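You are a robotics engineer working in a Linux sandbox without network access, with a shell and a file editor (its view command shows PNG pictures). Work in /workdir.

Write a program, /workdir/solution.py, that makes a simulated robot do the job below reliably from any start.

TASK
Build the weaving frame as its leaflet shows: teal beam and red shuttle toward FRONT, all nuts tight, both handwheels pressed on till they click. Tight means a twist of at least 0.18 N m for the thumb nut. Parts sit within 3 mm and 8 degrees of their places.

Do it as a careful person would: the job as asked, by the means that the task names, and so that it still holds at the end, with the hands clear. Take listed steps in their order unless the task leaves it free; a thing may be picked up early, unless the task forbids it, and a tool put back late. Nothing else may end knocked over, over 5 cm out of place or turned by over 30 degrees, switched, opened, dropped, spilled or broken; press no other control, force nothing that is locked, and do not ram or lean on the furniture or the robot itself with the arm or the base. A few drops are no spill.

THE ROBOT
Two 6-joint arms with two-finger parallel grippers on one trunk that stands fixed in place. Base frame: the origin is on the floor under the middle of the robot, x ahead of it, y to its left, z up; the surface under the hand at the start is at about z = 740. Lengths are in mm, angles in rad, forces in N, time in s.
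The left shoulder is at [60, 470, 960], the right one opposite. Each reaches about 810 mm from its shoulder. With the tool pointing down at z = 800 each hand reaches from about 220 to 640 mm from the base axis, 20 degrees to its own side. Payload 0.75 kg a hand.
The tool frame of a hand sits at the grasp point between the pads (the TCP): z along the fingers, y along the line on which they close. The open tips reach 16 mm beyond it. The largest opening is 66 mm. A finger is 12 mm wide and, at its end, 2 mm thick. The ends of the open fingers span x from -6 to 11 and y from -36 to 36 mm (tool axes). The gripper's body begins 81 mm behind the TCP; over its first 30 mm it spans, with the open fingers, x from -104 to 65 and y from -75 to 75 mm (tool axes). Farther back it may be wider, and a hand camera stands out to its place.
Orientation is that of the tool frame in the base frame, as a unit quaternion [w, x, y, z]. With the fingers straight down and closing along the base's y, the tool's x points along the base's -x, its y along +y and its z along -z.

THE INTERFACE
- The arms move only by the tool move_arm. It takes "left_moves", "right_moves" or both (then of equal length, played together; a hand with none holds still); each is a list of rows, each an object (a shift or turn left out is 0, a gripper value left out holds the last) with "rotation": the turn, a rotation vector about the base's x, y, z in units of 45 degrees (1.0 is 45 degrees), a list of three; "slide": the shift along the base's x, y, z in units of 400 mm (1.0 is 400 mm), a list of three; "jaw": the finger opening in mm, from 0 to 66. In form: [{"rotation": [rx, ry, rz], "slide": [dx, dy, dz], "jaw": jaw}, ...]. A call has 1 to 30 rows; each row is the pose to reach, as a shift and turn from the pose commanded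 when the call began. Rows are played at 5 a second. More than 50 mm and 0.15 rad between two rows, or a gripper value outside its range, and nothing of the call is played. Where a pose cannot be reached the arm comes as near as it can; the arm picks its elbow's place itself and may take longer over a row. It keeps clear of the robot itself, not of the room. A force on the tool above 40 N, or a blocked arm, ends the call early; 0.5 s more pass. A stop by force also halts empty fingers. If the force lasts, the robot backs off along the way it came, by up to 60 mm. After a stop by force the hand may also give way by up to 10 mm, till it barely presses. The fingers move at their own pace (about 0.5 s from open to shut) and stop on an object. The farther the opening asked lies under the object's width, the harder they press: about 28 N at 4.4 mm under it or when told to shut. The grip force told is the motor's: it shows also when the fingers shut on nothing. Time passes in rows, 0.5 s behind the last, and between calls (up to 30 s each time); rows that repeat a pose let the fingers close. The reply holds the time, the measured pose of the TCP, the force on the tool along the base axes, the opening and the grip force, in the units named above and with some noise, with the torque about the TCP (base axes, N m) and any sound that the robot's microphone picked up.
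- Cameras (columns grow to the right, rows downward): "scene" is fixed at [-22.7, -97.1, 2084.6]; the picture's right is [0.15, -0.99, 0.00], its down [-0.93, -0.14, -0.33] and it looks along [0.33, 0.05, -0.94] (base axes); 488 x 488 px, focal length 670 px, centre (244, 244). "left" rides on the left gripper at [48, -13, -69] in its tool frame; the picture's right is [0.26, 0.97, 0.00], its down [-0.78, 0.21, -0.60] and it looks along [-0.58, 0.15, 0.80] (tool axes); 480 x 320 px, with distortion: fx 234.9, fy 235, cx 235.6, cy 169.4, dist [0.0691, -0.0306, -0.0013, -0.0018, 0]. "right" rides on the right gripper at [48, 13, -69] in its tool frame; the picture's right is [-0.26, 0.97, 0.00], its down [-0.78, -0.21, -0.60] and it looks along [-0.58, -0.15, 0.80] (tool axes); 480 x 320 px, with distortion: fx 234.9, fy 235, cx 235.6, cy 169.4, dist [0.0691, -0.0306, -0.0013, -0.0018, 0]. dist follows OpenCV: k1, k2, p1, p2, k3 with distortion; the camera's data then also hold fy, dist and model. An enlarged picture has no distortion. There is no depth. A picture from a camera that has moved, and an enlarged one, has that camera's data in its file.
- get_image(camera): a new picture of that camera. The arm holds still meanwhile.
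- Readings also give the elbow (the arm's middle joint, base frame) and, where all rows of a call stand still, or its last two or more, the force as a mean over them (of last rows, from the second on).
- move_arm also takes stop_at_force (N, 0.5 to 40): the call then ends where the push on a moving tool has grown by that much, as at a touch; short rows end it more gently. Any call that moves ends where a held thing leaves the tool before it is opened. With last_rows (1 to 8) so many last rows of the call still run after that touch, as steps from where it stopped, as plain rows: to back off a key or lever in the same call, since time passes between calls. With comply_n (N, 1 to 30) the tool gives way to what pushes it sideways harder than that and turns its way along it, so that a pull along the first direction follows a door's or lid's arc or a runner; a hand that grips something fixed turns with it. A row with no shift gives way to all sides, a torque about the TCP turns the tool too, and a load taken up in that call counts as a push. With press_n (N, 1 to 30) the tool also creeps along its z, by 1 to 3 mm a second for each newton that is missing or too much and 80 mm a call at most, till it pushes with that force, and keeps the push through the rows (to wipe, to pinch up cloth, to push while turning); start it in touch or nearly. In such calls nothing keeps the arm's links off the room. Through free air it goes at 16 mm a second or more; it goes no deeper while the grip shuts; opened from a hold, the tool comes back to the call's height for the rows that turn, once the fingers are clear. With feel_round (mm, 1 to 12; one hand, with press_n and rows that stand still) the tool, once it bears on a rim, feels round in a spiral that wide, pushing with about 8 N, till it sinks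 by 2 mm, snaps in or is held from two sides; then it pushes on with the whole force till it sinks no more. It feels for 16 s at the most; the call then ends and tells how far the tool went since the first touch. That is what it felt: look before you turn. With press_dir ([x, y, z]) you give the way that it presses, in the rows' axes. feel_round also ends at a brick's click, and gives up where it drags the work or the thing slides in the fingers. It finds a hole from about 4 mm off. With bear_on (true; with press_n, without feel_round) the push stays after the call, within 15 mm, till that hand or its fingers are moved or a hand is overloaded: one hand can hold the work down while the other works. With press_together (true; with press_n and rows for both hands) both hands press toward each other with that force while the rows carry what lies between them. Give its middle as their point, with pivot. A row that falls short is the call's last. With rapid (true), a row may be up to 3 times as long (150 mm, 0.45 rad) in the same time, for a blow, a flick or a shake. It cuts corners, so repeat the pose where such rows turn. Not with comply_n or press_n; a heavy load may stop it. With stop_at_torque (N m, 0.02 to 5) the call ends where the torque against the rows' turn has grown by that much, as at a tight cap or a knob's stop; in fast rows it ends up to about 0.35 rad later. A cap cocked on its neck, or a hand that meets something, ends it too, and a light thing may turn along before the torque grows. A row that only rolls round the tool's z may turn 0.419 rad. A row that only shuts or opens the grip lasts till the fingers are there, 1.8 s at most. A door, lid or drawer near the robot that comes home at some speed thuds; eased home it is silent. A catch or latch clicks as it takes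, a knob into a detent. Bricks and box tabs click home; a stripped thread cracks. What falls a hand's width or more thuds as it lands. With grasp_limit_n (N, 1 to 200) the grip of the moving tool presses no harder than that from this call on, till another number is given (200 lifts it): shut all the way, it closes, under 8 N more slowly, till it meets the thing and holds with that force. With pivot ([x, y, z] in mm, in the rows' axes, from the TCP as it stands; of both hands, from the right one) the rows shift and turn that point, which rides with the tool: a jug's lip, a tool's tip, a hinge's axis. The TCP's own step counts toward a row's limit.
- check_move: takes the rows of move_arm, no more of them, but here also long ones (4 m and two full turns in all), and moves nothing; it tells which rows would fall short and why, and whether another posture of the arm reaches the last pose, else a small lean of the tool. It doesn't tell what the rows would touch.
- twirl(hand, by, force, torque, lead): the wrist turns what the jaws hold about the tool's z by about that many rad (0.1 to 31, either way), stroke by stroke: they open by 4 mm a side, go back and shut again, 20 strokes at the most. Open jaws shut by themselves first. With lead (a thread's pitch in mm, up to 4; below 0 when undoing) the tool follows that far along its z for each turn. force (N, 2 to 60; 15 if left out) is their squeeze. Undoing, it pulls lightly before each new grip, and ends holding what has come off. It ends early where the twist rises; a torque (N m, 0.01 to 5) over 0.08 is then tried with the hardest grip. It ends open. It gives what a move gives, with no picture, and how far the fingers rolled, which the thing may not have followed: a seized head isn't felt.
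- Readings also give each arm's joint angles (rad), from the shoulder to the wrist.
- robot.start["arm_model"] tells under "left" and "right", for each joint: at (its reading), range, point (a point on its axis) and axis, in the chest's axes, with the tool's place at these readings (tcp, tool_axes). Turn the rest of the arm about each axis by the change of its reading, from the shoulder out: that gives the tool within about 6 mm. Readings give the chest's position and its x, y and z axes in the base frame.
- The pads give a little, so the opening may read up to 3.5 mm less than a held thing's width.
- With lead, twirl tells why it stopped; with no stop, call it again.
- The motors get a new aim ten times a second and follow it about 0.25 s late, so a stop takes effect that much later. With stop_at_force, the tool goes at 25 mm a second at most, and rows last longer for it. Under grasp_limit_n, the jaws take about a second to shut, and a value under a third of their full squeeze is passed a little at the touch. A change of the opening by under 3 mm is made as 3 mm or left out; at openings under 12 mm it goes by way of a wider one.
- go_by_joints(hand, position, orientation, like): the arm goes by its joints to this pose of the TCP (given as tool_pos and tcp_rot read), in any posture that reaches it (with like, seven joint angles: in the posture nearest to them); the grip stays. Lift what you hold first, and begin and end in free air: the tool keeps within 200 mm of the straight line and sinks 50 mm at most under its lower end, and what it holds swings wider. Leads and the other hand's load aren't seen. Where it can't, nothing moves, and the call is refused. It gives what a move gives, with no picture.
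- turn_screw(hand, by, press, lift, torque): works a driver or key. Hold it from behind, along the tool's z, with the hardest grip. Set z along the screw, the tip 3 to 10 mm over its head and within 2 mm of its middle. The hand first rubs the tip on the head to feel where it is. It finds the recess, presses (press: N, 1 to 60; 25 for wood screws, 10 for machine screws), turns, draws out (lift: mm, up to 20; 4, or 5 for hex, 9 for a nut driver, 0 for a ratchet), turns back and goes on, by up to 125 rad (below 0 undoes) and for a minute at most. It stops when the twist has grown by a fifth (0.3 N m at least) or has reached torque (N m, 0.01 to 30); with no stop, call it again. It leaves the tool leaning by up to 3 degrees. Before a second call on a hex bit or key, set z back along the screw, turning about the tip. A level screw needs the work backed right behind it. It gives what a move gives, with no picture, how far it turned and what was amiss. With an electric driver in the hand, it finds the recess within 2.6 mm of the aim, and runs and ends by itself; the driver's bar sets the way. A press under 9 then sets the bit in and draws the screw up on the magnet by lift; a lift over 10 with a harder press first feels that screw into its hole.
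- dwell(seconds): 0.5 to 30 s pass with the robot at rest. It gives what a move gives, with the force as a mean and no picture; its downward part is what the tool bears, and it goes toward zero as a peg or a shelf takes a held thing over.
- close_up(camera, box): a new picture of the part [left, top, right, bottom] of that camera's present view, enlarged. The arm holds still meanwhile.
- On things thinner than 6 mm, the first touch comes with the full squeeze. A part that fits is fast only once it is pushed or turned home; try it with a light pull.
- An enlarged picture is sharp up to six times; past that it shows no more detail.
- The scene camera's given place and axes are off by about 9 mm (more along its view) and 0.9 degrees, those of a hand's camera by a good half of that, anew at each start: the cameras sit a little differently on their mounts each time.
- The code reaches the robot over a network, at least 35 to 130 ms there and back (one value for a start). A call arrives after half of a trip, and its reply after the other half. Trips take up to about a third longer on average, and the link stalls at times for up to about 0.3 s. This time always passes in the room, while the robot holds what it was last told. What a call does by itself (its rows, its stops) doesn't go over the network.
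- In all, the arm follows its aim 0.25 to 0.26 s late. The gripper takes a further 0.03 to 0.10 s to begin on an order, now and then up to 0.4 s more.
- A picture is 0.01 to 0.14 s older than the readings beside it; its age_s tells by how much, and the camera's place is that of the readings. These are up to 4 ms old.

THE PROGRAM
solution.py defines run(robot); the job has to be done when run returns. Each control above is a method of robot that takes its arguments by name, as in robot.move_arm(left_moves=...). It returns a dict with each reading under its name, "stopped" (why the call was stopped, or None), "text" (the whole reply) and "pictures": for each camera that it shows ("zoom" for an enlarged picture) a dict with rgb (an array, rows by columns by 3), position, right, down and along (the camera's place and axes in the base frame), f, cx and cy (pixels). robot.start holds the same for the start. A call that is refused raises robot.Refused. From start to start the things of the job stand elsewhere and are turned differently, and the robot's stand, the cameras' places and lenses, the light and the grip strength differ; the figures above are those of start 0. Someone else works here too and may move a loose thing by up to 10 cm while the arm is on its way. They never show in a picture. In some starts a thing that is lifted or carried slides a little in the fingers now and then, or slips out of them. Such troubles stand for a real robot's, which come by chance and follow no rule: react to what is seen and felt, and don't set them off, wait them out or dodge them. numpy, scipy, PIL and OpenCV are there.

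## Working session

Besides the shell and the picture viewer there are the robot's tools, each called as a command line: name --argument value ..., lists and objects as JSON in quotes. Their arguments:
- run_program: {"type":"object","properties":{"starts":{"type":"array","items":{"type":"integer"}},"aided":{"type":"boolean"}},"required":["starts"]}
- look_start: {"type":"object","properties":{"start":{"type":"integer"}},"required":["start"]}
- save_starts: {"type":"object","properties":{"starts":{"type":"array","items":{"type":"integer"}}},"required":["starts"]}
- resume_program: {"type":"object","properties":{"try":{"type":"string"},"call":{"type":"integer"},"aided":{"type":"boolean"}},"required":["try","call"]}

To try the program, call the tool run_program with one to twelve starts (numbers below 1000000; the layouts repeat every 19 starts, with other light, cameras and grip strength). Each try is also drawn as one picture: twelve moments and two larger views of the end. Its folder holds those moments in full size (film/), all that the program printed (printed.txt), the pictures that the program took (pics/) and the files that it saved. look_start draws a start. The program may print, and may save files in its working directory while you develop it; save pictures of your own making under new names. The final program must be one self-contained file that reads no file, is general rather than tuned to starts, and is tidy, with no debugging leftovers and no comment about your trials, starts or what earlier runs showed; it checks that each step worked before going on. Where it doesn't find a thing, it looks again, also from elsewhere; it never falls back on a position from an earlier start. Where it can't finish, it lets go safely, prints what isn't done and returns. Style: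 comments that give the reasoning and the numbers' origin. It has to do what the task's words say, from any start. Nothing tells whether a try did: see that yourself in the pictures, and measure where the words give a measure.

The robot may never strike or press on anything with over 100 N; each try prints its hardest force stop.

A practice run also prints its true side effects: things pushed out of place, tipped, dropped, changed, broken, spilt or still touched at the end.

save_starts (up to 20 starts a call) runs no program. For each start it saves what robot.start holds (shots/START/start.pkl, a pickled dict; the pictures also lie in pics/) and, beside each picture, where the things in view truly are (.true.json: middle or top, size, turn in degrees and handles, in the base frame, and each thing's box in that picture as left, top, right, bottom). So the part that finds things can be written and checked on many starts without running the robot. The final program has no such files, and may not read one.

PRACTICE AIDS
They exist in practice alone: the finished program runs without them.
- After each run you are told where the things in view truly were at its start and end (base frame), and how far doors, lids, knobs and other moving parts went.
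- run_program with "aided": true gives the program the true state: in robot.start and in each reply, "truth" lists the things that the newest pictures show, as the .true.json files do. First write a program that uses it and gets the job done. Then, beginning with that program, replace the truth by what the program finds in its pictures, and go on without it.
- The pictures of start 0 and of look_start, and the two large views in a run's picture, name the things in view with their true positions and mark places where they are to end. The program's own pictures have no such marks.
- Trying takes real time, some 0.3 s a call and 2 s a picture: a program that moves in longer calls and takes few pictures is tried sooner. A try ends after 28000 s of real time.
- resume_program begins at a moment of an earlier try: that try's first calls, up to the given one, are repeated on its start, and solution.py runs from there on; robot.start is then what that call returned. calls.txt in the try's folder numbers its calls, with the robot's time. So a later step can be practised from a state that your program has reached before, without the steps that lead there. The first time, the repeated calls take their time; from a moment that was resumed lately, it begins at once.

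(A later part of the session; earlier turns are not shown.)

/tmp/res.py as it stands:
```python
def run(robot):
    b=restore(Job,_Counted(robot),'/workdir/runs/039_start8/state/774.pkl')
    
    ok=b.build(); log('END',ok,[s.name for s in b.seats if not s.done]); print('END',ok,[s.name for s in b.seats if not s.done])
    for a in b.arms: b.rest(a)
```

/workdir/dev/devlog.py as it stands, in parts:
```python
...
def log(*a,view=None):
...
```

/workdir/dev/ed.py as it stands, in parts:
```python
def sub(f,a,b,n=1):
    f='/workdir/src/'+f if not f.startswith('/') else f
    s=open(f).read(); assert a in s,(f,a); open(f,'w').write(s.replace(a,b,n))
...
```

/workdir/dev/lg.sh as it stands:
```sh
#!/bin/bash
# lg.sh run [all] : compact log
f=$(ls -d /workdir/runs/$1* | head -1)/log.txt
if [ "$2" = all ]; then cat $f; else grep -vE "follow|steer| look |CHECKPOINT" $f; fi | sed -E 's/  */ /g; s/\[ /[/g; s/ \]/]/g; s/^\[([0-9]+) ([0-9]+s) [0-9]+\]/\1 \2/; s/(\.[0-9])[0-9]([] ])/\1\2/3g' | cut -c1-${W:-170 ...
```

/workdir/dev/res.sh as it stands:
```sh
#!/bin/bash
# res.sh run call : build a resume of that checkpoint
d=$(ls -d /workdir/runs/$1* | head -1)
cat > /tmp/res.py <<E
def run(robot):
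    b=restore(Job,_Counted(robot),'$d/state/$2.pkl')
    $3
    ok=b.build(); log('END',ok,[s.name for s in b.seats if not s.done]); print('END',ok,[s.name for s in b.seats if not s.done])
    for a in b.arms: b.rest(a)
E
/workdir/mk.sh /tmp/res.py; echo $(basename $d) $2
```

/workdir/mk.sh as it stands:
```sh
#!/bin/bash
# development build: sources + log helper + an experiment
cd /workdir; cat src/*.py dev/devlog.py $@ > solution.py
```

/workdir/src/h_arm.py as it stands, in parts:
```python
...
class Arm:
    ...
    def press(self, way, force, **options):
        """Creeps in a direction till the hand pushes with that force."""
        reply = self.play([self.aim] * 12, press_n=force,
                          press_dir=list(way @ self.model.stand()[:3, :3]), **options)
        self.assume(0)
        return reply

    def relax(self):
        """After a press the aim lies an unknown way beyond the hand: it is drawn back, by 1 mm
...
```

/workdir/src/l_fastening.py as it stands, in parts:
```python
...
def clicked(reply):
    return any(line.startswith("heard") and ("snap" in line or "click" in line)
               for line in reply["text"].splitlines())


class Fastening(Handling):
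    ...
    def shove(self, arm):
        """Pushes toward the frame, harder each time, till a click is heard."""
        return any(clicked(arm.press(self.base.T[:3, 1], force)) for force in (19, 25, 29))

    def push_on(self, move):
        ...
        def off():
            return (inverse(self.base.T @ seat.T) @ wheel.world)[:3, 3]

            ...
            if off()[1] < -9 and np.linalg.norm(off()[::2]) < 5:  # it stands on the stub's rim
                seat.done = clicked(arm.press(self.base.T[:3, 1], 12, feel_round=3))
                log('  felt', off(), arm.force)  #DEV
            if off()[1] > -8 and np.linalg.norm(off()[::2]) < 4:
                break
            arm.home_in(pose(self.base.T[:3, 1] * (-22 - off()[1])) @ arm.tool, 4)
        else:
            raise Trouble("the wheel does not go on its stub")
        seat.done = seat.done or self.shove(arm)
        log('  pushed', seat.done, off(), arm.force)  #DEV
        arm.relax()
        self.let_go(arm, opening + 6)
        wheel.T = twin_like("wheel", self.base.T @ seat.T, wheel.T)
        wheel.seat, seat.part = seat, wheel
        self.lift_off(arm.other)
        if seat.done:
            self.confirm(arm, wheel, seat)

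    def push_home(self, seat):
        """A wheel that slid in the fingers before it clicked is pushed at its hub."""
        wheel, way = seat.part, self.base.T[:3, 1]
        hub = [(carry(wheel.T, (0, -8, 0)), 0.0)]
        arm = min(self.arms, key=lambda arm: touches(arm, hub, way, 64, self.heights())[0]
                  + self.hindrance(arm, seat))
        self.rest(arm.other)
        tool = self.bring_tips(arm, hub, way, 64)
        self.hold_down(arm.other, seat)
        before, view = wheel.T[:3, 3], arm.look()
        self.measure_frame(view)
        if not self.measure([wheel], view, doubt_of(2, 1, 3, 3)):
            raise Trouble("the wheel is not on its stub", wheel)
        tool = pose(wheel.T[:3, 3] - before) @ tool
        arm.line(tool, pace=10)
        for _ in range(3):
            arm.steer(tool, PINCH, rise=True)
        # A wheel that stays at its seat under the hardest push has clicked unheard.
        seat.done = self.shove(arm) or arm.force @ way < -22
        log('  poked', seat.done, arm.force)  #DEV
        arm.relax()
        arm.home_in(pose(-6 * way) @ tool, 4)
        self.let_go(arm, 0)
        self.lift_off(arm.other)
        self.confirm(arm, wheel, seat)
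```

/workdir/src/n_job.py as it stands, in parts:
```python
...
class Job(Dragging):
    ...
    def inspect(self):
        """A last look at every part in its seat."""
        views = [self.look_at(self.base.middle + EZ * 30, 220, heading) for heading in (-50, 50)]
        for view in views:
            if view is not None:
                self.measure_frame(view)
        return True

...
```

```bash
cd /workdir; cat src/k_handling.py src/n_job.py
```

```text
# ======================================================================================
# Taking parts, setting them down and putting them in.
# ======================================================================================

SURE = 0.75  # the agreement from which a fit needs no second thoughts
BEARING = 7.0  # N upward; in free air the reading stays within 4 N
# The heights over its seat at which a part can catch on the frame: on the studs' tips, on
# the sides' tops with its shoulders, and on the rims of its slots.
CATCHES = {"side": (66,), "teal beam": (27, 20), "cream beam": (27, 20), "cap": (21, 6),
           "nut": (9,), "heddle": (36, 29), "shuttle": (20, 12), "shed stick": (20, 12)}


def apart(shape, A, B):
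    """How far any corner of a shape's box moves from one pose to the other."""
    corners = list(itertools.product(*zip(shape.low, shape.high)))
    return np.linalg.norm(carry(A, corners) - carry(B, corners), axis=1).max()


def twin_like(name, T, like):
    """Of the poses that are the same as T for that part, the one nearest to another."""
    twins = GRASPS[name].twins if name in GRASPS else [pose()]
    if len(twins) > 2:  # round
        axis = unit(turn_of(twins[1]))
        return T @ spin(axis, turn_of(inverse(T) @ like) @ axis)
    return min(T @ twins, key=lambda twin: size_of(gap(twin, like))[1])


class Handling(Bench):
    def __init__(self, robot):
        super().__init__(robot)
        self.seats = [Seat(step, *seat) for step, seats in enumerate(STEPS) for seat in seats]
        self.rng = np.random.default_rng(0)
        self.grudges = collections.Counter()  # added costs of the grasps that have failed

    @property
    def frame(self):
        return [self.base] + [seat.part for seat in self.seats if seat.part is not None]

    @property
    def loose(self):
        return [part for part in self.parts[1:] if part.seat is None]

    def measure(self, group, view, spread, tries=12, stray=2.0, enough=ENOUGH):
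        """Fits a group of things in a view; if they show poorly, then also from other poses
        that stray so many times as far as the spread. Returns whether they showed."""
        start = [thing.world for thing in group]
        best, poses = 0, start
        for k in range(tries + 1):
            wide = spread * stray ** 2 if k else spread
            off = self.rng.multivariate_normal(np.zeros(6), wide) * min(k, 0.5 + k / 8)
            motion = nudge(start[0], off) @ inverse(start[0])
            found, _, merit = fit(group, [view], self.things, wide, (6.0, 3.0, 1.5),
                                  [motion @ T for T in start])
            if merit > best + 0.04 * (k > 0):
                best, poses = merit, found
            if best > SURE - 0.02 * k:
                break
        log('  measure', group[0].name, len(group), 'tries', k, best, gap(start[0], poses[0]) * [1, 1, 1, 1e3, 1e3, 1e3])  #DEV
        if best > enough:
            poses[0] = twin_like(group[0].name, poses[0], start[0]) if len(group) == 1 else poses[0]
            for thing, T in zip(group, poses):
                thing.T = T if thing.holder is None else inverse(thing.holder.tool) @ T
        return best > enough

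    def measure_load(self, arm, view, tries=12, stray=2.0):
        """A held part may slide between the fingers and swing about their closing line."""
        part, axes = arm.load, arm.tool[:3, :3]
        lever = part.world[:3, 3] - carry(arm.tool, PINCH)
        slopes = np.block([[axes, np.cross(axes.T, lever).T], [np.zeros((3, 3)), axes]])
        # A nut's tilt hardly shows, and its weight has no lever to swing it.
        swings = np.array([0.5, 0.7, 1.0] if part.name == "nut" else [1.5, 3.0, 1.0]) * DEG
        spread = slopes @ np.diag(np.r_[1.5, 0.5, 1.5, swings] ** 2) @ slopes.T
        if not self.measure([part], view, spread, tries, stray):
            raise Trouble(f"the {part.name} does not show in the hand", part)
        part.grasp, twin = GRASPS[part.name].nearest(inverse(part.T), part.grasp)
        part.T = part.T @ twin

    def measure_frame(self, view):
        """From close by, many of the frame's edges are wood on wood and do not show."""
        return self.measure(self.frame, view, doubt_of(0.7, 0.15, 0.04, 0.3), 0, enough=0.4)

    def find_frame(self, arm):
        """Steps back for a view of the whole frame."""
        for heading in (None, 45, -45):
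            view = self.view_of(arm, self.base.middle, 240, heading)
            if view is not None and self.measure(self.frame, view, doubt_of(2, 0.15, 0.04, 1), 40, 4):
                return
        raise Trouble("the frame is not where it was", self.base)

    def check_mat(self, view):
        """Someone else may have put a part where the mat is taken to be bare."""
        taken = cv2.dilate(np.uint8(covered(view, view.stage(self.things))), np.ones((15, 15))) > 0
        odd = covered(view, [(Thing("mat's top", MAT_TOP), pose())]) & ~taken & ~view.blue
        spots = on_level(view, np.argwhere(cv2.erode(np.uint8(odd), np.ones((7, 7))))[:, ::-1], 0.0)
        area = (view.depth(spots) ** 2).sum() / view.f ** 2
        log('  odd', area)  #DEV
        if area > 200:  # mm², two fifths of a nut
            raise Trouble("something unknown lies on the mat", place=np.median(spots, 0))

    def reach_for(self, arm, thing, grasp):
        """Brings the open fingers down round a thing that was just measured."""
        goal = thing.T @ grasp
        arm.line(backed_off(goal, 25), backed_off(goal, 9), pace=14)
        for off in (5, 1, 0, 0):
            if off or size_of(gap(arm.tool, goal) * (1, 1, 1, 0, 0, 0))[0] > 1.2:
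                arm.steer(backed_off(goal, off), PINCH)
        miss = (inverse(goal) @ arm.tool @ pose(PINCH))[:3, 3] - PINCH
        log('  reached', miss)  #DEV
        if np.linalg.norm(miss) > 3.5:
            raise Trouble(f"the fingers did not get round the {thing.name}", thing)

    def take(self, move):
        arm, part = move.arm, move.part
        self.rest(arm.other)
        part.T = planned = part.T @ move.twin
        opening = squeeze((part.T @ move.grasp)[None], move.width, self.heights([part]))[1][0]
        self.travel(arm, arm.model.joints(backed_off(part.T @ move.grasp, HOVER)), opening)
        view = arm.look()
        if not self.measure([part], view, doubt_of(2, 1, 3, 3)):
            raise Trouble(f"the {part.name} is not where it was", part)
        self.check_mat(view)
        if apart(part.shape, planned, part.T) > 6:
            raise Trouble(f"the {part.name} lies otherwise than planned for")
        self.reach_for(arm, part, move.grasp)
        lying = inverse(arm.tool) @ part.T @ move.grasp @ pose(PINCH)
        arm.grip(0)
        log('  gripped', arm.opening, move.width)  #DEV
        if abs(arm.opening + 1 - move.width) > 4:
            raise Trouble(f"the fingers shut to {arm.opening} mm on the {part.name}", part)
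        # The fingers bring the part into their middle and square to their faces.
        held = nudge(pose(PINCH), gap(pose(PINCH), lying) * (1, 0, 1, 0, 1, 0))
        part.T, part.holder, arm.load = held @ inverse(move.grasp @ pose(PINCH)), arm, part
        part.grasp = move.number
        arm.line(shift(z=35) @ arm.tool, pace=12)
        self.measure_load(arm, arm.look())

    def release(self, arm, opening):
        part = arm.load
        if part is not None:
            part.T, part.holder, arm.load = part.world, None, None
        arm.grip(opening)

    def let_go(self, arm, opening):
        self.release(arm, opening)
        arm.line(backed_off(arm.tool, 12), backed_off(arm.tool, HOVER), pace=12)

    def best_twin(self, arm, goal):
        """The twin of a goal that suits the load as it lies in the hand, and the opening with
        which to let go there."""
        part, grasps = arm.load, GRASPS[arm.load.name]
        goals, heights = goal @ grasps.twins, self.heights()
        tools = goals @ inverse(part.T)
        # The plan's margins are there to take up what the load lies off its intended grasp.
        for judged in (tools, goals @ grasps.poses[part.grasp]):
            cost, openings = squeeze(judged, grasps.widths[part.grasp], heights)
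            cost += strain(arm, judged) + 0.1 * np.abs(arm.model.joints(tools) - arm.q).max(1)
            cost[(arm.reaches(tools) < -0.03) | ~heights.clear(tools, BODY_SKIN, 0.8)] = np.inf
            if part.name == "nut":  # the first stroke has to be long enough to start the thread
                cost -= 0.3 * arm.side * arm.model.joints(tools)[:, 5]
            if np.isfinite(cost.min()):
                return goals[cost.argmin()], openings[cost.argmin()]
        raise Trouble(f"as it lies in the hand, the {part.name} cannot be set down as planned")

    def lower(self, arm, goal, point, end, stride=2.5):
        """Steers the load down till a point of it is at that height over its goal, or till it
        bears on something. Returns the height at which it stays."""
        at, target = carry(arm.load.T, point), carry(goal, point)
        off = carry(arm.tool, at) - target
        owed = 0.0  # how far the arm has fallen behind; friction alone accounts for up to 8 mm
        for _ in range(60):
            if off[2] < end + 0.5 or owed > 11 or arm.force[2] > BEARING:
                break
            step = min(stride / max(np.linalg.norm(off[:2]), 1), off[2] - end + 0.7)
            arm.steer(shift(z=off[2] - step) @ goal @ inverse(arm.load.T), at)
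            before, off = off, carry(arm.tool, at) - target
            owed = max(owed + 0.8 * step - (before - off)[2], 0)
        log('  lowered', off[2], 'of', end, 'owed', owed, gap(arm.load.world, goal) * [1, 1, 1, 1e3, 1e3, 1e3], arm.force)  #DEV
        return off[2]

    def park(self, move):
        arm, part = move.arm, move.part
        goal, opening = self.best_twin(arm, move.goal)
        self.travel(arm, arm.model.joints(shift(z=30) @ goal @ inverse(part.T)))
        view = arm.look()
        self.measure_load(arm, view)
        self.check_mat(view)
        goal = twin_like(part.name, goal, part.world)
        arm.line(shift(z=4) @ goal @ inverse(part.T), pace=12)
        self.lower(arm, goal, part.shape.middle, 0.5)
        self.let_go(arm, opening)
        part.T = lay(part.name, part.T, self.heights([part]))
        if not self.measure([part], arm.look(), doubt_of(2, 1, 4, 4)):
            raise Trouble(f"the {part.name} is not where it was set down", part)

    def insert(self, move):
        """Lowers the load into its seat, peck by peck if it catches. Returns the opening with
        which to let go."""
        arm, part, seat = move.arm, move.part, move.seat
        catches, floor = CATCHES[part.name], LET_GO.get(part.name, 0)
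        goal, opening = self.best_twin(arm, self.base.T @ seat.last_held)
        place = shift(z=-floor) @ inverse(self.base.T) @ goal
        over = shift(z=catches[0] + 20) @ place @ inverse(part.T)
        self.travel(arm, arm.model.joints(self.base.T @ over))
        for peck in range(10):
            view = arm.look()
            self.measure_load(arm, view)
            # The hand and its load may hide nearly all of the frame.
            if not self.measure_frame(view) and peck == 0:
                self.find_frame(arm)
                self.travel(arm, arm.model.joints(self.base.T @ over))
                self.measure_load(arm, arm.look())
            goal = twin_like(part.name, self.base.T @ place, part.world)
            height = part.world[2, 3] - goal[2, 3]
            tilted = apart(part.shape, part.world, shift(z=height) @ goal) > 3
            log('  peck', peck, 'height', height, tilted, gap(part.world, goal) * [1, 1, 1, 1e3, 1e3, 1e3])  #DEV
            if height < floor + 1.5 and not tilted:
                break
            goal = nudge(goal, self.rng.normal(0, 0.15 * min(peck, 5), 6) * (1, 1, 0, 0, 0, 0.008))
            tool = goal @ inverse(part.T)
            if peck == 0 or tilted:
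                arm.line(shift(z=max(height, catches[0] + 12)) @ tool, shift(z=catches[0] + 7) @ tool, pace=12)
            else:
                arm.steer(shift(z=height + 5) @ tool, part.T[:3, 3], rise=True)
            if self.lower(arm, goal, np.zeros(3), max(catches[-1] - 5, floor), 2.0) < catches[-1] - 3:
                if catches[-1] > floor + 15:
                    arm.line(shift(z=floor + 4) @ tool, pace=8)
                self.lower(arm, goal, np.zeros(3), floor)
        else:
            raise Trouble(f"the {part.name} does not go in")
        return opening

    def confirm(self, arm, part, seat):
        """Looks whether a part that was let go sits in its seat, from elsewhere if need be."""
        for heading in (None, 60, -60, 0):
            view = arm.look() if heading is None else self.look_at(part.middle, 150, heading)
            if view is None:
                continue
            self.measure_frame(view)
            part.T = goal = twin_like(part.name, self.base.T @ seat.T, part.T)
            shows = self.measure([part], view, doubt_of(1, 1.5, 1.5, 1))
            log('  SEATED?', part.name, shows, apart(part.shape, part.T, goal), gap(goal, part.T) * [1, 1, 1, 1e3, 1e3, 1e3])  #DEV
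            if shows and apart(part.shape, part.T, goal) < 4:
                part.T, part.seat, seat.part = goal, seat, part
                return
        raise Trouble(f"the {part.name} does not sit in its place", part)

# ======================================================================================
# The job: the leaflet's steps in their order, and carrying on when one goes wrong.
# ======================================================================================

class Job(Dragging):
    @property
    def due(self):
        """The seats of the present step that are not done."""
        waiting = [seat for seat in self.seats if not seat.done]
        return [seat for seat in waiting if seat.step == waiting[0].step]

    def best_move(self, relays):
        """The cheapest move toward a due seat, or None. A part in the hand comes first, and
        parts near the frame are used up early, since they hem it in."""
        held = [part for part in self.loose if part.holder is not None]
        moves, places = [], {}
        for part in held or self.loose:
            seats = [seat for seat in self.due if seat.name == part.name and seat.part is None]
            if not seats:
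                continue
            if relays and part.name not in places:
                places[part.name] = parking_places(part.name, self.heights(), self.base.T, self.rng, 40)
            move = plan_move(self, part, seats, *places.get(part.name, ()))
            moves += [move] * bool(np.isfinite(move.cost))
        return min(moves, default=None, key=lambda move: move.cost + np.linalg.norm(
            move.part.middle - self.base.middle) / 400)

    def clearing_move(self, part, tracks=()):
        """The cheapest move that parks a part away from the frame's tracks, or None."""
        swept = [(self.base.shape, T) for track in tracks for T in track]
        places, prices = parking_places(part.name, self.heights([part], swept), self.base.T, self.rng, 60)
        if not places:
            return None
        prices += [max(280 - abs(T[1, 3]), 0) / 100 for T in places]
        move = plan_move(self, part, [], places, prices)
        return move if np.isfinite(move.cost) else None

    def carry_out(self, move):
        arm, part, seat = move.arm, move.part, move.seat
        log('MOVE', part.name, arm.name, move.cost, 'to', seat.T[:2, 3] if seat else move.goal[:3, 3], 'lean', move.grasp[:3, 2])  #DEV
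        self.grudges[part, arm, move.number] += 0.5  # should the move fail, another is tried
        if part.holder is None:
            self.take(move)
        if seat is None:
            self.park(move)
        elif part.name == "wheel":
            self.push_on(move)
        elif part.name == "nut":
            self.insert(move)
            self.start_nut(arm, seat)
        else:
            self.let_go(arm, self.insert(move))
            self.confirm(arm, part, seat)
            seat.done = True
        self.grudges[part, arm, move.number] -= 0.5

    def serves_at(self, stand, blockers):
        """Whether a due seat can be served with the frame there and those parts out of the way."""
        kept = [part.T for part in self.parts]
        self.put_frame(stand.T)
        for part in blockers:
            part.T = kept[self.parts.index(part)] if part.T is None else self.spare_pose(part)
        serves = bool(self.best_move(False) or self.best_move(True))
        for part, T in zip(self.parts, kept):
            part.T = T
        return serves

    def spare_pose(self, part):
        """A stand-in for the place where a part will be parked: by the nearer front corner."""
        return shift(*(np.array([-120, np.copysign(320, part.middle[1])]) - part.middle[:2])) @ part.T

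    def make_way(self):
        """No part can go straight to its seat: relays one, clears the way or drags the frame."""
        planner = DragPlanner(self)
        for stand in planner.stands()[:40]:
            blockers = [part for k, part in enumerate(planner.movable) if stand.blockers & 2 << k]
            if not stand.legs:
                move = self.best_move(True)
                if move is not None:
                    return self.carry_out(move)
                continue
            heights = self.heights(self.frame + self.aboard + blockers)
            grips = [planner.grip_for(leg, heights) for leg in stand.legs]
            if None in grips or not self.serves_at(stand, blockers):
                continue
            tracks = [planner.track(leg) for leg in stand.legs]
            log('PLAN', [(round(t[-1, 0, 3]), round(t[-1, 1, 3]), round(yaw_of(t[-1]) / DEG)) for t in tracks], [p.name for p in blockers], stand.score)  #DEV
            if not blockers:
                return self.drag(*grips[0], tracks[0])
            move = self.clearing_move(blockers[0], tracks)
            if move is not None:
                return self.carry_out(move)
        raise Trouble(f"no way to bring the {self.due[0].name} to its place")

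    def advance(self):
        for seat in self.due:
            if seat.part is not None:
                return self.tighten(seat) if seat.name == "nut" else self.push_home(seat)
        move = self.best_move(False)
        return self.make_way() if move is None else self.carry_out(move)

    def withdraw(self, arm):
        """Frees a hand that is down among the parts, and takes it up. Returns the place
        where it lost its load, if it did."""
        arm.ease()
        arm.relax()
        part, place = arm.load, None
        if part is not None and arm.opening < GRASPS[part.name].widths[part.grasp] - 4.5:
            place = part.middle * (1, 1, 0)
            part.T = part.holder = arm.load = None
        for k in range(3):
            if self.heights().clear(arm.tool[None], arm.outline(), 12.0)[0]:
                break
            if arm.load is None and k == 0:
                arm.grip(arm.opening + 8)
            arm.home_in(backed_off(arm.tool, HOVER), 8, 2)
        return place

    def relocate_frame(self):
        view = self.look_at(self.base.middle, 260)
        if view is not None and self.measure(self.frame, view, doubt_of(2, 0.15, 0.04, 1), 40, 4):
            return
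        members, last = self.frame + self.aboard, self.base.T
        kept = [part.T for part in members]
        for part in members:
            part.T = None
        try:
            self.find_all([self.base], [view] * (view is not None), last[:3, 3])
        finally:
            found = last if self.base.T is None else self.base.T
            for part, T in zip(members, kept):
                part.T = found @ inverse(last) @ T

    def take_stock(self, place, suspect=None):
        """Looks whether the parts round a place are where they were. Returns the view."""
        view = self.look_at(place, 210)
        for part in self.parts[1:]:
            doubted = part is suspect or part.seat is None and part.T is not None and (
                np.linalg.norm((part.middle - place)[:2]) < 130)
            if not doubted or part.holder is not None:
                continue
            if view is not None and self.measure([part], view, doubt_of(2, 1, 3, 3), 6):
                continue
            close = self.look_at(part.middle, 170, 45)
            if close is None or not self.measure([part], close, doubt_of(2, 2, 4, 4), 30, 3):
                self.unseat(part)
                part.T = None
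        return view

    def unseat(self, part):
        if part.seat is not None:
            part.seat.part, part.seat.done, part.seat = None, False, None

    def recover(self, trouble):
        """Gets the hands clear and brings what is known of the bench up to date."""
        place, suspect = trouble.place, trouble.suspect
        for arm in sorted(self.arms, key=lambda arm: arm.load is None):
            lost = self.withdraw(arm)
            place = place if lost is None else lost
        self.relocate_frame()
        if suspect is not None and suspect.T is not None and suspect is not self.base:
            if suspect.holder is None:
                place = suspect.middle
            else:
                self.find_load(suspect.holder)
        view = None if place is None else self.take_stock(place, suspect)
        self.find_all(self.parts, [view] * (view is not None), place)

    def find_load(self, arm):
        """A part that has swung far in the fingers is looked for by the other hand's camera."""
        self.rest(arm)
        self.measure_load(arm, arm.look(), 80, 5)

    def inspect(self):
        """A last look at every part in its seat."""
        views = [self.look_at(self.base.middle + EZ * 30, 220, heading) for heading in (-50, 50)]
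        for view in views:
            if view is not None:
                self.measure_frame(view)
        return True

    def build(self):
        """Returns whether the frame was finished."""
        trouble, failures = None, 0
        for _ in range(150):
            try:
                if trouble is not None:
                    self.recover(trouble)
                    trouble = None
                checkpoint(self)  #DEV
                if self.due:
                    self.advance()
                elif self.inspect():
                    return True
            except Trouble as error:
                print(error)
                log('TROUBLE', str(error))  #DEV
                checkpoint(self)  #DEV
                trouble, failures = error, failures + 1
                if failures > MAX_FAILURES:
                    break
        return False


MAX_FAILURES = 4
```

```bash
cd /workdir/dev; python - <<'E'
from ed import *
f='l_fastening.py'
import inspect,ed; print(inspect.getsource(ed))
E
```

```text
def sub(f,a,b,n=1):
    f='/workdir/src/'+f if not f.startswith('/') else f
    s=open(f).read(); assert a in s,(f,a); open(f,'w').write(s.replace(a,b,n))
def between(f,a,b,new):
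    f='/workdir/src/'+f; s=open(f).read(); i=s.index(a); j=s.index(b,i) if b else len(s); open(f,'w').write(s[:i]+new+s[j:])
```

```bash
cd /workdir; cat src/b_things.py src/i_bench.py
```

```text
# The kit's sizes were measured in close pictures. The mat's frame has its origin in the
# middle of the mat's top, with x away from the robot; the base's x points away from FRONT.
TABLE_Z, MAT_HALF, GRID_HALF = -9.0, np.array([169.0, 359.2]), np.array([160, 350])
BOARD, SIDE_HEIGHT, CAP_HEIGHT, NUT_HEIGHT, STUD_TOP = 16.0, 45.0, 12.0, 17.0, 82.0
STUD_X, STUD_Y = 95.0, 70.0
BEAM_X, STICK_X = 66.0, 30.0
SLOTS = [(0.0, 4.5, 16.0), (STICK_X, 3.5, 33.0), (BEAM_X, 6.5, 25.0)]  # x, half width, floor


def base_shape():
    def ring(inset, z):
        return [(a * (115 - inset), b * (86 - inset), z)
                for a, b in ((-1, -1), (1, -1), (1, 1), (-1, 1))]

    solids = [Solid([ring(0, 0), ring(0, BOARD - 1.2), ring(0.3, BOARD - 0.5), ring(1, BOARD)],
                    "board"), box((-108.8, -95), both(25), (BOARD, BOARD + 0.1), "label")]
    for x, y in itertools.product(both(STUD_X), both(STUD_Y)):
        solids += [lathe(2, [(BOARD, 2.9), (69, 2.9)], "mirror", (x, y, 0), 12),
                   lathe(2, [(69, 3), (STUD_TOP - 1, 3), (STUD_TOP, 2.1)], "steel", (x, y, 0), 12)]
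    return Shape(solids)


def side_shape():
    limits = sorted([(x * s + w * t, floor if t < 0 else SIDE_HEIGHT)
                     for x, w, floor in SLOTS for s in {1, 1 - 2 * (x > 0)} for t in (-1, 1)])
    limits = [(-110, SIDE_HEIGHT)] + limits + [(110, 0)]
    solids = [box(both(110), both(10), (0, SLOTS[0][2]), "wood")]
    solids += [box((a, b), both(10), (SLOTS[0][2], top), "wood")
               for (a, top), (b, _) in zip(limits, limits[1:]) if top > SLOTS[0][2]]
    return Shape(solids + [bore(x, SIDE_HEIGHT) for x in both(STUD_X)])


def bore(x, height):
    """A hole shows as a dark disc on both faces."""
    return lathe(2, [(-0.03, 3.6), (height + 0.03, 3.6)], "hole", (x, 0, 0), 12)


def beam_shape(colour):
    return Shape([lathe(1, [(-50, 14.6), (50, 14.6)], colour),
                  lathe(1, [(-59, 14), (59, 14)], "wood"),
                  lathe(1, [(-93.5, 6), (81, 6)], "wood")])


def slat_shape(half, height, drop, material, *more):
    """The heddle and the sticks rest on their ends; the middle hangs between the sides."""
    return Shape([box(both(half), both(80), (0, height), material),
                  box(both(half), both(59), (-drop, 0), material), *more])


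def cradle_solids(x, y):
    return [box((x + a, x + b), (y + c, y + d), (0, 12), "wood") for a, b, c, d in (
        (-26, 26, 9, 15), (-26, 26, -15, -9), (20.6, 26, -9, 9), (-26, -20.6, -9, 9))]


def mat_shape():
    """The mat with the holders that are fixed on it."""
    solids = [box(both(MAT_HALF[0]), both(MAT_HALF[1]), (TABLE_Z, 0), "mat"),
              box((-65, 155), (277, 283), (0, 8), "wood"),
              box((-65, 155), (324, 338), (0, 8), "wood")]
    solids += cradle_solids(-134, -150) + cradle_solids(-134, -220)
    solids += [box((-92, 167), (y - 7, y + 7), (0, 24), "wood") for y in (-177, -315)]
    return Shape(solids)


SHAPES = {
    "base": base_shape(),
    "side": side_shape(),
    "teal beam": beam_shape("teal"),
    "cream beam": beam_shape("cream"),
    "cap": Shape([box((-13, 43), both(10), (0, CAP_HEIGHT), "walnut"),
                  box((23.5, 34.5), both(9), (-6, 0), "tongue"), bore(0, CAP_HEIGHT)]),
    "nut": Shape([lathe(2, [(4, 12.75), (15.8, 12.75)], "mirror"),
                  lathe(2, [(4.1, 11.8), (NUT_HEIGHT, 11.8)], "brass"),
                  lathe(2, [(0, 8), (4, 8)], "mirror", n=12),
                  lathe(2, [(-0.03, 3.2), (1, 3.2)], "hole", n=12)]),
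    "wheel": Shape([lathe(1, [(-8, 18.4), (-6.5, 19.75), (6.5, 19.75), (8, 18.4)], "black", n=32),
                    lathe(1, [(0, 6.5), (8.03, 6.5)], "hole"),
                    lathe(1, [(-8.1, 8), (0, 8)], "brass")]),
    "heddle": slat_shape(4, 77, 7, "wood", box(both(4.02), both(58), (8, 65), "mirror")),
    "shed stick": slat_shape(3, 23.5, 8, "walnut"),
    "shuttle": slat_shape(3, 23.5, 8, "wood", box(both(5.2), both(52.5), (-1, 18), "red")),
    "mat": mat_shape(),
    "table": Shape([box((-205, 420), (-420, 560), (-40, TABLE_Z), "table")]),
}

# The fingers, measured in the hands' own pictures: x along the tip, y outward from the
# gripping face, z along the tool. Their faces toe in by 0.1 rad, so they hold by the tips.
FINGER_TIP = 16.0
FINGER = [[(-1.56, 0, FINGER_TIP), (8.41, 0, FINGER_TIP), (8.41, 1.88, FINGER_TIP),
           (-1.56, 1.88, FINGER_TIP)],
          [(-17.85, 4.55, -30), (17.57, 4.55, -30), (17.57, 22.3, -30), (-17.85, 22.3, -30)]]
KNUCKLE = [FINGER[1], [(-25, 6, -45), (29.5, 6, -45), (29.5, 29, -45), (-25, 29, -45)],
           [(-25, 6, -56), (29.5, 6, -56), (29.5, 29, -56), (-25, 29, -56)]]


def fingers_shape(opening):
    return Shape([Solid((np.array(rings) + (0, opening / 2, 0)) * (1, side, 1), "finger")
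                  for rings in (FINGER, KNUCKLE) for side in (-1, 1)])

# ======================================================================================
# The bench: what is known of the room, getting about in it, and looking at things.
# ======================================================================================

DOWN = spin(EY, np.pi)  # the tool pointing down, its camera on the robot's side
REST = np.array([0.7, -0.62, 2.2, 0.0, 1.56, 0.7])  # folded beside the mat, hand high
MAT_OVER_FLOOR = 749.0  # the table's 740 and the mat's 9; the calibration refines it


class Bench:
    def __init__(self, robot):
        self.robot = robot
        mat = find_mat(robot.start["pictures"]["scene"], MAT_OVER_FLOOR)
        self.arms = [Arm(robot, name, inverse(mat)) for name in ("left", "right")]
        self.arms[0].other, self.arms[1].other = self.arms[::-1]
        self.fixtures = [Thing(name, SHAPES[name], pose()) for name in ("mat", "table")]
        self.parts = [Thing(name, SHAPES[name]) for name, kind in KINDS.items()
                      for _ in range(kind[0])]
        self.base = self.parts[0]

    @property
    def things(self):
        return self.fixtures + [part for part in self.parts if part.T is not None]

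    def heights(self, without=(), more=()):
        placed = [(t.shape, t.T) for t in self.things
                  if t.holder is None and t not in without and t.name != "table"]
        if any(part.T is None for part in self.parts):  # then keep over the tallest of them
            placed.append((Shape([box(both(260), both(430), (0, 95), "wood")]), pose()))
        return Heights(self.arms[0].model.stand(), placed + list(more))

    def route(self, arm, goal):
        """Joint knots to the goal that keep clear, by way of raised poses if need be."""
        points, heights = arm.outline(), self.heights()

        def raised(q, lift):
            T = arm.model.tool(q)
            inward = unit((arm.model.stand() @ links(arm.side, q)[0] - T)[:3, 3] * (1, 1, 0))
            poses = np.array([pose(EZ * lift + inward * pull) @ T for pull in (0, 20, 50, 90)])
            able = np.flatnonzero(arm.reaches(poses) > 0)
            return [arm.model.joints(poses[able[0]])] if lift and len(able) else []

        lifts = sorted(itertools.product((0, 25, 50, 90, 140), repeat=2), key=sum)
        for margin, (first, last) in itertools.product((12.0, 6.0), lifts):
            knots = [arm.q] + raised(arm.q, first) + raised(goal, last) + [goal]
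            path = np.concatenate([np.linspace(a, b, 2 + int(np.abs(b - a).max() / 0.015))
                                   for a, b in zip(knots, knots[1:])])
            poses, spare = arm.model.tool(path), arm.spare(path)
            # The ends may be tighter than the way between them, and straight up is always out.
            starting, ending = (np.linalg.norm(gap(poses, T)[:, :3], axis=1) < 2 * margin
                                for T in (poses[0], poses[-1]))
            if (spare.min() >= min(spare[0] - 0.01, 0)
                    and heights.clear(poses[~starting & ~ending], points, margin).all()
                    and heights.clear(poses[ending | starting & (first == 0)], points, 0.8).all()):
                apart = arm.off_other(poses, points)
                if apart.min() >= min(apart[[0, -1]].min() - 3, 2 * margin):
                    return knots[1:]
        raise Trouble(f"no free way for the {arm.name} arm")

    def travel(self, arm, goal, jaw=None):
        """Takes an arm to these joint readings through free air."""
        knots = self.route(arm, goal)
        arm.bias = pose()
        reply = arm.follow(arm.paced(knots, 36 if arm.load is None else 26), jaw)
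        if reply["stopped"] or np.abs(arm.q - goal).max() > 0.08:
            log('travel', arm.q - goal)  #DEV
            raise Trouble(f"the {arm.name} arm was held up on its way")

    def rest(self, arm):
        if np.abs(arm.q - REST).max() > 0.1:
            self.travel(arm, REST)

    def viewpoints(self, arm, target, distance, heading=None, lean=(0, 0)):
        """Joint readings that show a point ahead of the fingers, best first."""
        mount = arm.model.mount()
        spot = carry(mount, unit(np.array([0, -0.36, 1])) * distance)  # clear of the fingers
        out = unit((target - carry(arm.model.stand(), SHOULDER * (1, arm.side, 1))) * (1, 1, 0))
        choices = np.array(list(itertools.product(
            range(-180, 180, 15), range(-30, 61, 10), range(-30, 31, 15)))) * DEG
        tilts = Rotation.from_rotvec(choices[:, 1:2] * np.cross(out, EZ) + choices[:, 2:] * out)
        poses = hinge(2, choices[:, 0]) @ DOWN
        poses[:, :3, :3] = tilts.as_matrix() @ poses[:, :3, :3]
        poses[:, :3, 3] = target - poses[:, :3, :3] @ spot
        q = arm.model.joints(poses)
        steepness = -unit(target - (poses @ mount)[:, :3, 3])[:, 2]
        cost = np.linalg.norm(choices[:, 1:] - np.array(lean) * DEG, axis=1) + 3 * (1 - steepness)
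        cost += (0.15 * np.abs(q - arm.q).max(1) if heading is None
                 else 0.7 * np.abs(wrap(choices[:, 0] - heading * DEG)))
        good = np.flatnonzero((arm.reaches(poses) > 0.02) & (steepness > 0.45))
        good = good[np.argsort(cost[good])[:120]]
        return q[good[self.heights().clear(poses[good], arm.outline(), 12.0)]]

    def view_of(self, arm, target, distance, heading=None, lean=(0, 0)):
        """Goes and looks at a point. Returns None if this arm cannot get it in view."""
        for farther in (1.0, 1.25, 1.6):
            goals = self.viewpoints(arm, np.array(target, float), distance * farther, heading, lean)
            if len(goals):
                self.rest(arm.other)
                self.travel(arm, goals[0], WIDEST if arm.load is None else None)
                return arm.look()
        return None

    def calibrate(self, arm):
        """Finds the camera's seat and the arm's errors. Returns views of its half of the mat."""
        side = arm.side
        self.rest(arm.other)
        # The first view takes in a corner of the mat, which tells the bold squares apart.
        self.travel(arm, self.viewpoints(arm, np.array([-120, side * 290.0, 0]), 290, 0)[0])
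        shots = []
        for opening in (22.0, 42.0, WIDEST):
            arm.grip(opening)
            shots.append((arm.shoot(), arm.opening))
        arm.model.first_mount, agrees = find_mount(side, shots)
        log('mount', arm.name, gap(nominal_mount(side), arm.model.first_mount) * [1, 1, 1, 1e3, 1e3, 1e3], agrees)  #DEV
        if not arm.look(shots[-1][0]).placed:
            for distance, heading in ((220, 0), (200, 30), (240, -30), (170, 0)):
                view = self.view_of(arm, (-125, side * 305, 0), distance, side * heading)
                if view is not None and view.placed:
                    break
            else:
                raise Trouble(f"the {arm.name} hand's camera does not make out the mat's grid")
        # Headings and leans differ, so that each joint's error shows.
        views = [self.view_of(arm, (x, side * y, 0), 250, side * heading, (ahead, side * aside))
                 for x, y, heading, ahead, aside in (
                     (-110, 200, 0, 0, 0), (-70, 320, 60, -10, 15), (70, 320, 15, 0, -15),
                     (90, 200, -30, 10, 0), (0, 200, -75, 20, 15), (-120, 50, -30, 10, -15),
                     (60, 30, 0, 20, 0))]
        return [view for view in views if view is not None]

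    def unfold(self):
        """From wherever they start, both arms go outward, level or rising, to their rests."""
        paths = [arm.paced(arm.straight(arm.model.tool(REST)), 36) for arm in self.arms]
        count = max(len(path) for path in paths)
        rows = {arm.name + "_moves": arm.rows(arm.aims(np.r_[path, [REST] * count][:count])[0], WIDEST)
                for arm, path in zip(self.arms, paths)}
        self.arms[0].note(self.robot.move_arm(**rows))

    def nearest_arms(self, point):
        """The arms that have empty hands, the nearer one first."""
        shoulders = {arm: carry(arm.model.stand(), SHOULDER * (1, arm.side, 1)) for arm in self.arms}
        return sorted((arm for arm in self.arms if arm.load is None),
                      key=lambda arm: np.linalg.norm(shoulders[arm] - point))

    def look_at(self, point, distance, heading=None):
        for arm in self.nearest_arms(point):
            view = self.view_of(arm, point, distance, heading)
            if view is not None:
                return view
        return None

    def find_all(self, parts, views, near=None):
        """Finds the parts whose places are unknown. While some stay missing, it goes and
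        looks where the views show least, first round the place where they last were."""
        spots = np.array(list(itertools.product(range(-180, 181, 30), range(-360, 421, 30), [0.0])))
        wanted = np.ones(len(spots))
        if near is not None:
            wanted += 8 * (np.linalg.norm((spots - near)[:, :2], axis=1) < 130)
        close = np.linalg.norm(spots[:, None] - spots, axis=2) < 75
        views, counted = list(views), 0
        for round_ in range(16):
            for name in KINDS:
                missing = [part for part in parts if part.name == name and part.T is None]
                if missing and views:
                    for part in search(missing, views, self.things, self.arms[0].model.stand()):
                        log('found', name, part.merit, part.middle.round(1), part.T[:3, 2], round(yaw_of(part.T) / DEG))  #DEV
            missing = [part.name for part in parts if part.T is None]
            if not missing:
                return
            for view in views[counted:]:
                depth, pixels = view.depth(spots), view.project(spots)
                met = cast(view.stage(self.things), view.T[:3, 3], view.rays(pixels))[0]
                wanted[view.holds(pixels, 15) & (met > depth - 25) & (depth < 380)] *= 0.3
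            counted = len(views)
            spot = np.argmax(close @ wanted)
            wanted[close[spot]] *= 0.5
            view = self.look_at(spots[spot], 230, (0, 50, -50)[round_ % 3])
            views += [view] * (view is not None)
        raise Trouble("not to be found: " + ", ".join(missing))

    def survey(self):
        self.unfold()
        self.find_all(self.parts, [view for arm in self.arms for view in self.calibrate(arm)])
```

```bash
cd /workdir/dev; python - <<'E'
from ed import *
f='l_fastening.py'
sub(f,'''        """Pushes toward the frame, harder each time, till a click is heard."""
        return any(clicked(arm.press(self.base.T[:3, 1], force)) for force in (19, 25, 29))
''','''        """Pushes toward the frame, harder each time, till a click is heard. It ends with a
        light push, since a pull of 5 N may take the wheel off again."""
        way = self.base.T[:3, 1]
        heard = any(clicked(arm.press(way, force)) for force in (19, 25, 29))
        hardest = -arm.force @ way
        log('  shoved', heard, arm.force)  #DEV
        arm.press(way, 4)
        return heard, hardest
''')
sub(f,'''        seat.done = seat.done or self.shove(arm)
        log('  pushed', seat.done, off(), arm.force)  #DEV
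        arm.relax()
''','''        seat.done = seat.done or self.shove(arm)[0]
        log('  pushed', seat.done, off(), arm.force)  #DEV
''')
sub(f,'''        seat.done = self.shove(arm) or arm.force @ way < -22
        log('  poked', seat.done, arm.force)  #DEV
        arm.relax()
''','''        heard, hardest = self.shove(arm)
        seat.done = heard or hardest > 22
        log('  poked', seat.done, arm.force)  #DEV
''')
sub('n_job.py','MAX_FAILURES = 4','MAX_FAILURES = 1')
E
cd ..; dev/res.sh 039 774
```

```text
039_start8 774
```

resume_program --try "039_start8" --call 774

```text
start 8: the program ran to its end; ended at 1366 s after 111 calls; force stops 1, the hardest at 40 N; side effects: none; picture: runs/041_start8/film.png
truly, at the start (base frame, mm): frame base middle [415.0, 20.0, 790.0], turned -90.0 degrees; frame side middle [420.0, 175.0, 771.0], turned -91.0 degrees; frame side middle [420.0, 237.0, 771.0], turned -89.0 degrees; teal cloth beam middle [407.0, -232.0, 771.0], turned 0.0 degrees; cream warp beam middle [473.0, -232.0, 771.0], turned 0.0 degrees; bearing cap middle [320.0, 298.0, 760.0], turned -103.0 degrees; bearing cap middle [505.0, 404.0, 750.0], turned 76.0 degrees; bearing cap middle [397.0, 361.0, 760.0], turned 168.0 degrees; bearing cap middle [523.0, 290.0, 759.0], turned -51.0 degrees; heddle middle [528.0, -225.0, 796.0], turned -90.0 degrees; shed stick middle [352.0, -225.0, 773.0], turned -90.0 degrees; red stick shuttle middle [305.0, -225.0, 773.0], turned -90.0 degrees; handwheel middle [246.0, -130.0, 772.0], turned -161.0 degrees; handwheel middle [246.0, -200.0, 772.0], turned -161.0 degrees; thumb nut middle [255.0, 290.0, 757.0], turned -90.0 degrees; thumb nut middle [255.0, 228.0, 757.0], turned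 -90.0 degrees
truly, at the end (base frame, mm): frame base middle [348.0, 73.0, 790.0], turned -97.0 degrees; frame side middle [339.0, 4.0, 787.0], turned -97.0 degrees; frame side middle [357.0, 142.0, 787.0], turned -97.0 degrees; teal cloth beam middle [282.0, 75.0, 796.0], turned -6.0 degrees; cream warp beam middle [413.0, 58.0, 796.0], turned 172.0 degrees; bearing cap middle [260.0, 14.0, 813.0], turned 83.0 degrees; bearing cap middle [418.0, -8.0, 813.0], turned -94.0 degrees; bearing cap middle [278.0, 151.0, 813.0], turned 82.0 degrees; bearing cap middle [436.0, 132.0, 813.0], turned -97.0 degrees; heddle middle [529.0, -225.0, 796.0], turned -90.0 degrees; shed stick middle [353.0, -225.0, 773.0], turned -90.0 degrees; red stick shuttle middle [306.0, -225.0, 773.0], turned -90.0 degrees; handwheel middle [402.0, -25.0, 796.0], turned 172.0 degrees; handwheel middle [271.0, -8.0, 796.0], turned 172.0 degrees; thumb nut middle [434.0, -8.0, 830.0], turned -17.0 degrees; thumb nut middle [451.0, 131.0, 830.0], turned 13.0 degrees
the wheel is not on its stub
the heddle lies otherwise than planned for
END False ['heddle', 'shuttle', 'shed stick']
```

```bash
cd /workdir; W=200 dev/lg.sh 041 all | grep -v follow | head -90
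```

```text
774 0s CHECKPOINT 774
774 0s MOVE wheel right 3.46 to [66. -89.] lean [0. 0.26 -0.9]
777 1168s #1 look right True [0.6 0.5 0.3 -0. 0.9 2.1] 4
777 1168s measure wheel 1 tries 4 0.68 [0.06 0.2 -0.0 19.6 6.5 -1.6]
777 1168s odd 0.0
778 1170s steer [-0.53 -0.27 -3.5 7.7 3.4 -2.8] [1.9 -4.7 -1. 5.7 -2.4 -6.] [0.2 1.1 0.9]
779 1171s steer [0.08 0.14 -4.0 3.9 2.6 1.3] [2.2 -4.2 -7.4 -4.4 8.6 2.7] [-0.0 0.8 1.]
780 1172s steer [0.6 0.11 -2.02 3.0 1.2 0.3] [2.0 -2.9 -8.9 -8.9 8.6 6.3] [0.6 0.1 1.7]
781 1173s steer [0.96 0.92 0.6 6.2 -0.4 -1.5] [2.6 -5.1 -9.7 -11.1 6.2 10.0] [1.3 -0.3 0.8]
782 1174s reached [-1.53 -1.36 0.9]
783 1175s gripped 37.7 39.8
785 1177s #2 look right True [0.4 -0.1 0.4 0.2 1.1 1.3] 2
785 1177s measure wheel 1 tries 0 0.79 [-0.07 -0.2 0.3 -5.5 -1.6 -1.0]
790 1190s holding [-6.64 10.35 25.2]
791 1190s #3 look right True [-0.3 0.3 0.2 -0.7 -1.3 1.1] 2
791 1190s measure wheel 1 tries 0 1.01 [0.06 0.0 0.0 -0.2 -0.0 1.2]
791 1190s measure base 13 tries 0 0.32 [0.06 -0.7 0.0 -0.0 -0.0 -1.2]
794 1192s steer [1.87 -0.41 2.2 4.8 -0.0 0.0] [4.3 -18.8 -1. -1.1 -0.3 6.] [2.4 1.9 -0.2]
795 1193s steer [1.79 -0.39 2.7 13.4 -1.5 0.0] [4.3 -33.6 -0.9 -0.6 -7.9 4.4] [2.2 0.9 -4.0]
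796 1194s steer [1.61 -0.35 0.7 10.9 1.7 -1.1] [3.7 -34.4 -0.6 -8.0 -8.1 9.7] [1.7 2.2 -2.3]
797 1195s steer [-0.27 0.06 0.8 17.2 9.7 -2.6] [4.3 -35.0 -1.4 -0.4 -8.7 7.8] [2. 2.1 -2.3]
798 1196s steer [-0.44 0.1 -0.81 14.2 11.9 -2.3] [4.0 -33.3 -1.1 -0.1 -6.6 9.2] [1.4 3.1 -2.0]
800 1199s touched [0.3 -13.05 -2.68] [-4.4 -7.6 6.1]
801 1205s >> 'stopped in row 12 (right hand): it sank and bears again, or is held from two sides; the commanded pose is now the measured one' the right tool went since the first touch: [2.4, 11.0, 1.7
801 1205s felt [0.47 -2.01 -1.0] [0.1 0.4 0.7]
803 1210s >> 'stopped in row 7 (right hand): the force on the tool passed its limit at 40 N (the readings are from after the stop); the commanded pose is now the measured one' stopped in row 7 (right 
804 1213s shoved False [-8.84 -17.07 6.0]
805 1216s pushed False [14.42 56.68 -3.6] [0.3 -6.6 5.3]
809 1222s CHECKPOINT 809
816 1243s holding [-6.83 10.25 26.0]
817 1243s #4 look right True [-0.9 0.4 0.1 -1.2 -1.4 -0.3] 4
817 1243s measure base 14 tries 0 0.03 [-0.04 0.0 -0. 0. -0.0 -0.8]
817 1243s measure wheel 1 tries 12 0.01 [-0.01 -0.0 -0.0 0.1 0.0 0.1]
817 1243s TROUBLE the wheel is not on its stub
817 1243s CHECKPOINT 817
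826 1257s #5 look left True [-0.1 0.1 0.1 -0. 0.2 1.] 1
826 1257s measure base 14 tries 33 0.09 [12.34 11.4 0.7 3.0 2.2 10.5]
826 1257s found base 0.6 [-32.1 51.1 42.8] [0.02 -0. 1.] -7
829 1268s #6 look right True [0.2 -0.1 0.3 1.3 1.6 1.] 1
829 1268s measure wheel 1 tries 6 0.54 [-0.83 0.2 -0.1 -25.3 5.3 -10.]
829 1268s CHECKPOINT 829
835 1284s holding [-6.04 9.65 25.1]
836 1284s #7 look right True [-0.7 0.4 0.2 -1.2 -0.7 0.2] 3
836 1284s measure base 14 tries 0 0.42 [-0.25 0.4 0.0 -0.0 -0.0 -2.4]
836 1284s measure wheel 1 tries 7 0.62 [-0.14 -1.1 -0.1 23.7 -6.0 4.7]
837 1287s steer [-1.81 2.29 0.4 -1.7 2.4 3.1] [4.3 -7.0 -18. 8.3 -2.4 -6.] [-2.4 -2.9 1.5]
838 1288s steer [-2.14 -0.77 -2.1 -12.0 1.9 -4.2] [3.8 -33.1 -7.6 13.7 -7.6 -7.1] [-0.7 -1. -1.3]
839 1288s steer [-0.74 -0.53 -0.5 -10.0 -4.3 -6.7] [3.5 -9.9 -7.2 12.8 -6.8 -0.] [-2.8 -2.4 1.2]
841 1292s >> None heard: snap
841 1292s shoved True [-9.34 -20.26 6.1]
842 1295s poked True [0.58 -6. 0.11]
853 1306s #8 look right True [-0.4 0.3 0. -0.9 -0.4 -0.] 1
853 1306s measure base 14 tries 0 0.54 [0.2 1.04 0.0 -0.1 -0.2 1.9]
853 1306s measure wheel 1 tries 3 0.69 [-0.84 -0.5 -1.0 -3.6 1.0 -0.2]
853 1306s SEATED? wheel True 1.5 [-0.84 -0.55 -1.0 -3.7 0.4 -0.2]
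853 1306s CHECKPOINT 853
853 1306s MOVE wheel right 4.2 to [-66. -89.] lean [0. 0.26 -0.97]
856 1315s #9 look right True [0.5 -0.1 0.8 3.7 2.9 0.2] 5
856 1315s measure wheel 1 tries 5 0.65 [0.28 0.2 0.0 -16.8 2.8 12.9]
856 1315s odd 113.19
857 1316s steer [0.1 0.67 -1.77 3.3 -3.4 -1.4] [4.1 -4.0 -1. 6.5 -2.4 -6.] [0.2 -0.3 1.5]
858 1317s steer [0.34 1.01 -3.7 5.6 -6.4 0.8] [4.4 -5.7 -0.5 11.9 -5.2 -12.2] [0.2 -0.6 1.8]
859 1318s steer [0.4 0.82 -1.16 6.5 -6.0 1.7] [3.1 -6.8 -0.8 18.9 -4.9 -21.2] [0.0 -0.4 2.3]
860 1319s steer [0.42 -1. -1.35 -3.3 -4.6 -4.9] [3.7 -4.1 -1.4 1.8 -5.3 0.1] [-0.5 1.2 1.6]
861 1320s reached [-0.07 -0.29 -0.8]
862 1321s gripped 37.7 39.8
864 1323s #10 look right True [0.1 -0.7 0. 2.1 2.7 -0.4] 2
864 1323s measure wheel 1 tries 0 0.83 [0.12 0.5 0.4 17.8 -0.6 0.3]
869 1335s holding [-6.53 9.35 25.8]
870 1335s #11 look right True [-0.3 0.3 -0.1 -0.6 2.7 0.7] 4
870 1335s measure wheel 1 tries 0 0.98 [-0.06 0.0 0.1 -0.7 -0.9 -1.5]
870 1335s measure base 14 tries 0 0.55 [-0.61 1.6 -0.0 0.3 -0.1 5.5]
872 1339s touched [1.24 -13.3 -2.6] [-2.62 -8.1 1.7]
873 1342s >> 'stopped in row 11 (right hand): it sank and bears again, or is held from two sides; the commanded pose is now the measured one' the right tool went since the first touch: [-0.5, 11.0, -1
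873 1342s felt [-0.42 -2.93 -3.9] [-0.3 -3.1 3.7]
874 1345s >> None heard: snap
874 1345s shoved True [-10.33 -23.74 12.6]
875 1348s pushed True [-0.22 -0.52 -4.3] [-3. -7.1 6.9]
881 1355s #12 look right True [-0.2 -0.1 0.2 1. 1. 0.5] 1
881 1355s measure base 15 tries 0 0.53 [2.02 0.0 -0.0 -0.0 -0.2 1.7]
881 1355s measure wheel 1 tries 1 0.74 [-0.84 -0.4 0.2 10.5 -2.0 7.6]
881 1355s SEATED? wheel True 1.24 [-0.84 -0.4 0.2 10.6 -1.2 7.6]
881 1355s CHECKPOINT 881
881 1355s MOVE heddle right 2.2 to [0. 0.] lean [0. -0.26 -0.97]
884 1361s #13 look right True [-0.5 -0.1 -0.2 -0.7 -0.5 0.2] 2
884 1361s measure heddle 1 tries 2 0.71 [1.75 1.0 0.1 57.0 -13.0 -11.4]
884 1361s odd 0.0
884 1361s TROUBLE the heddle lies otherwise than planned for
884 1361s CHECKPOINT 884
884 1361s END False ['heddle', 'shuttle', 'shed stick']
```

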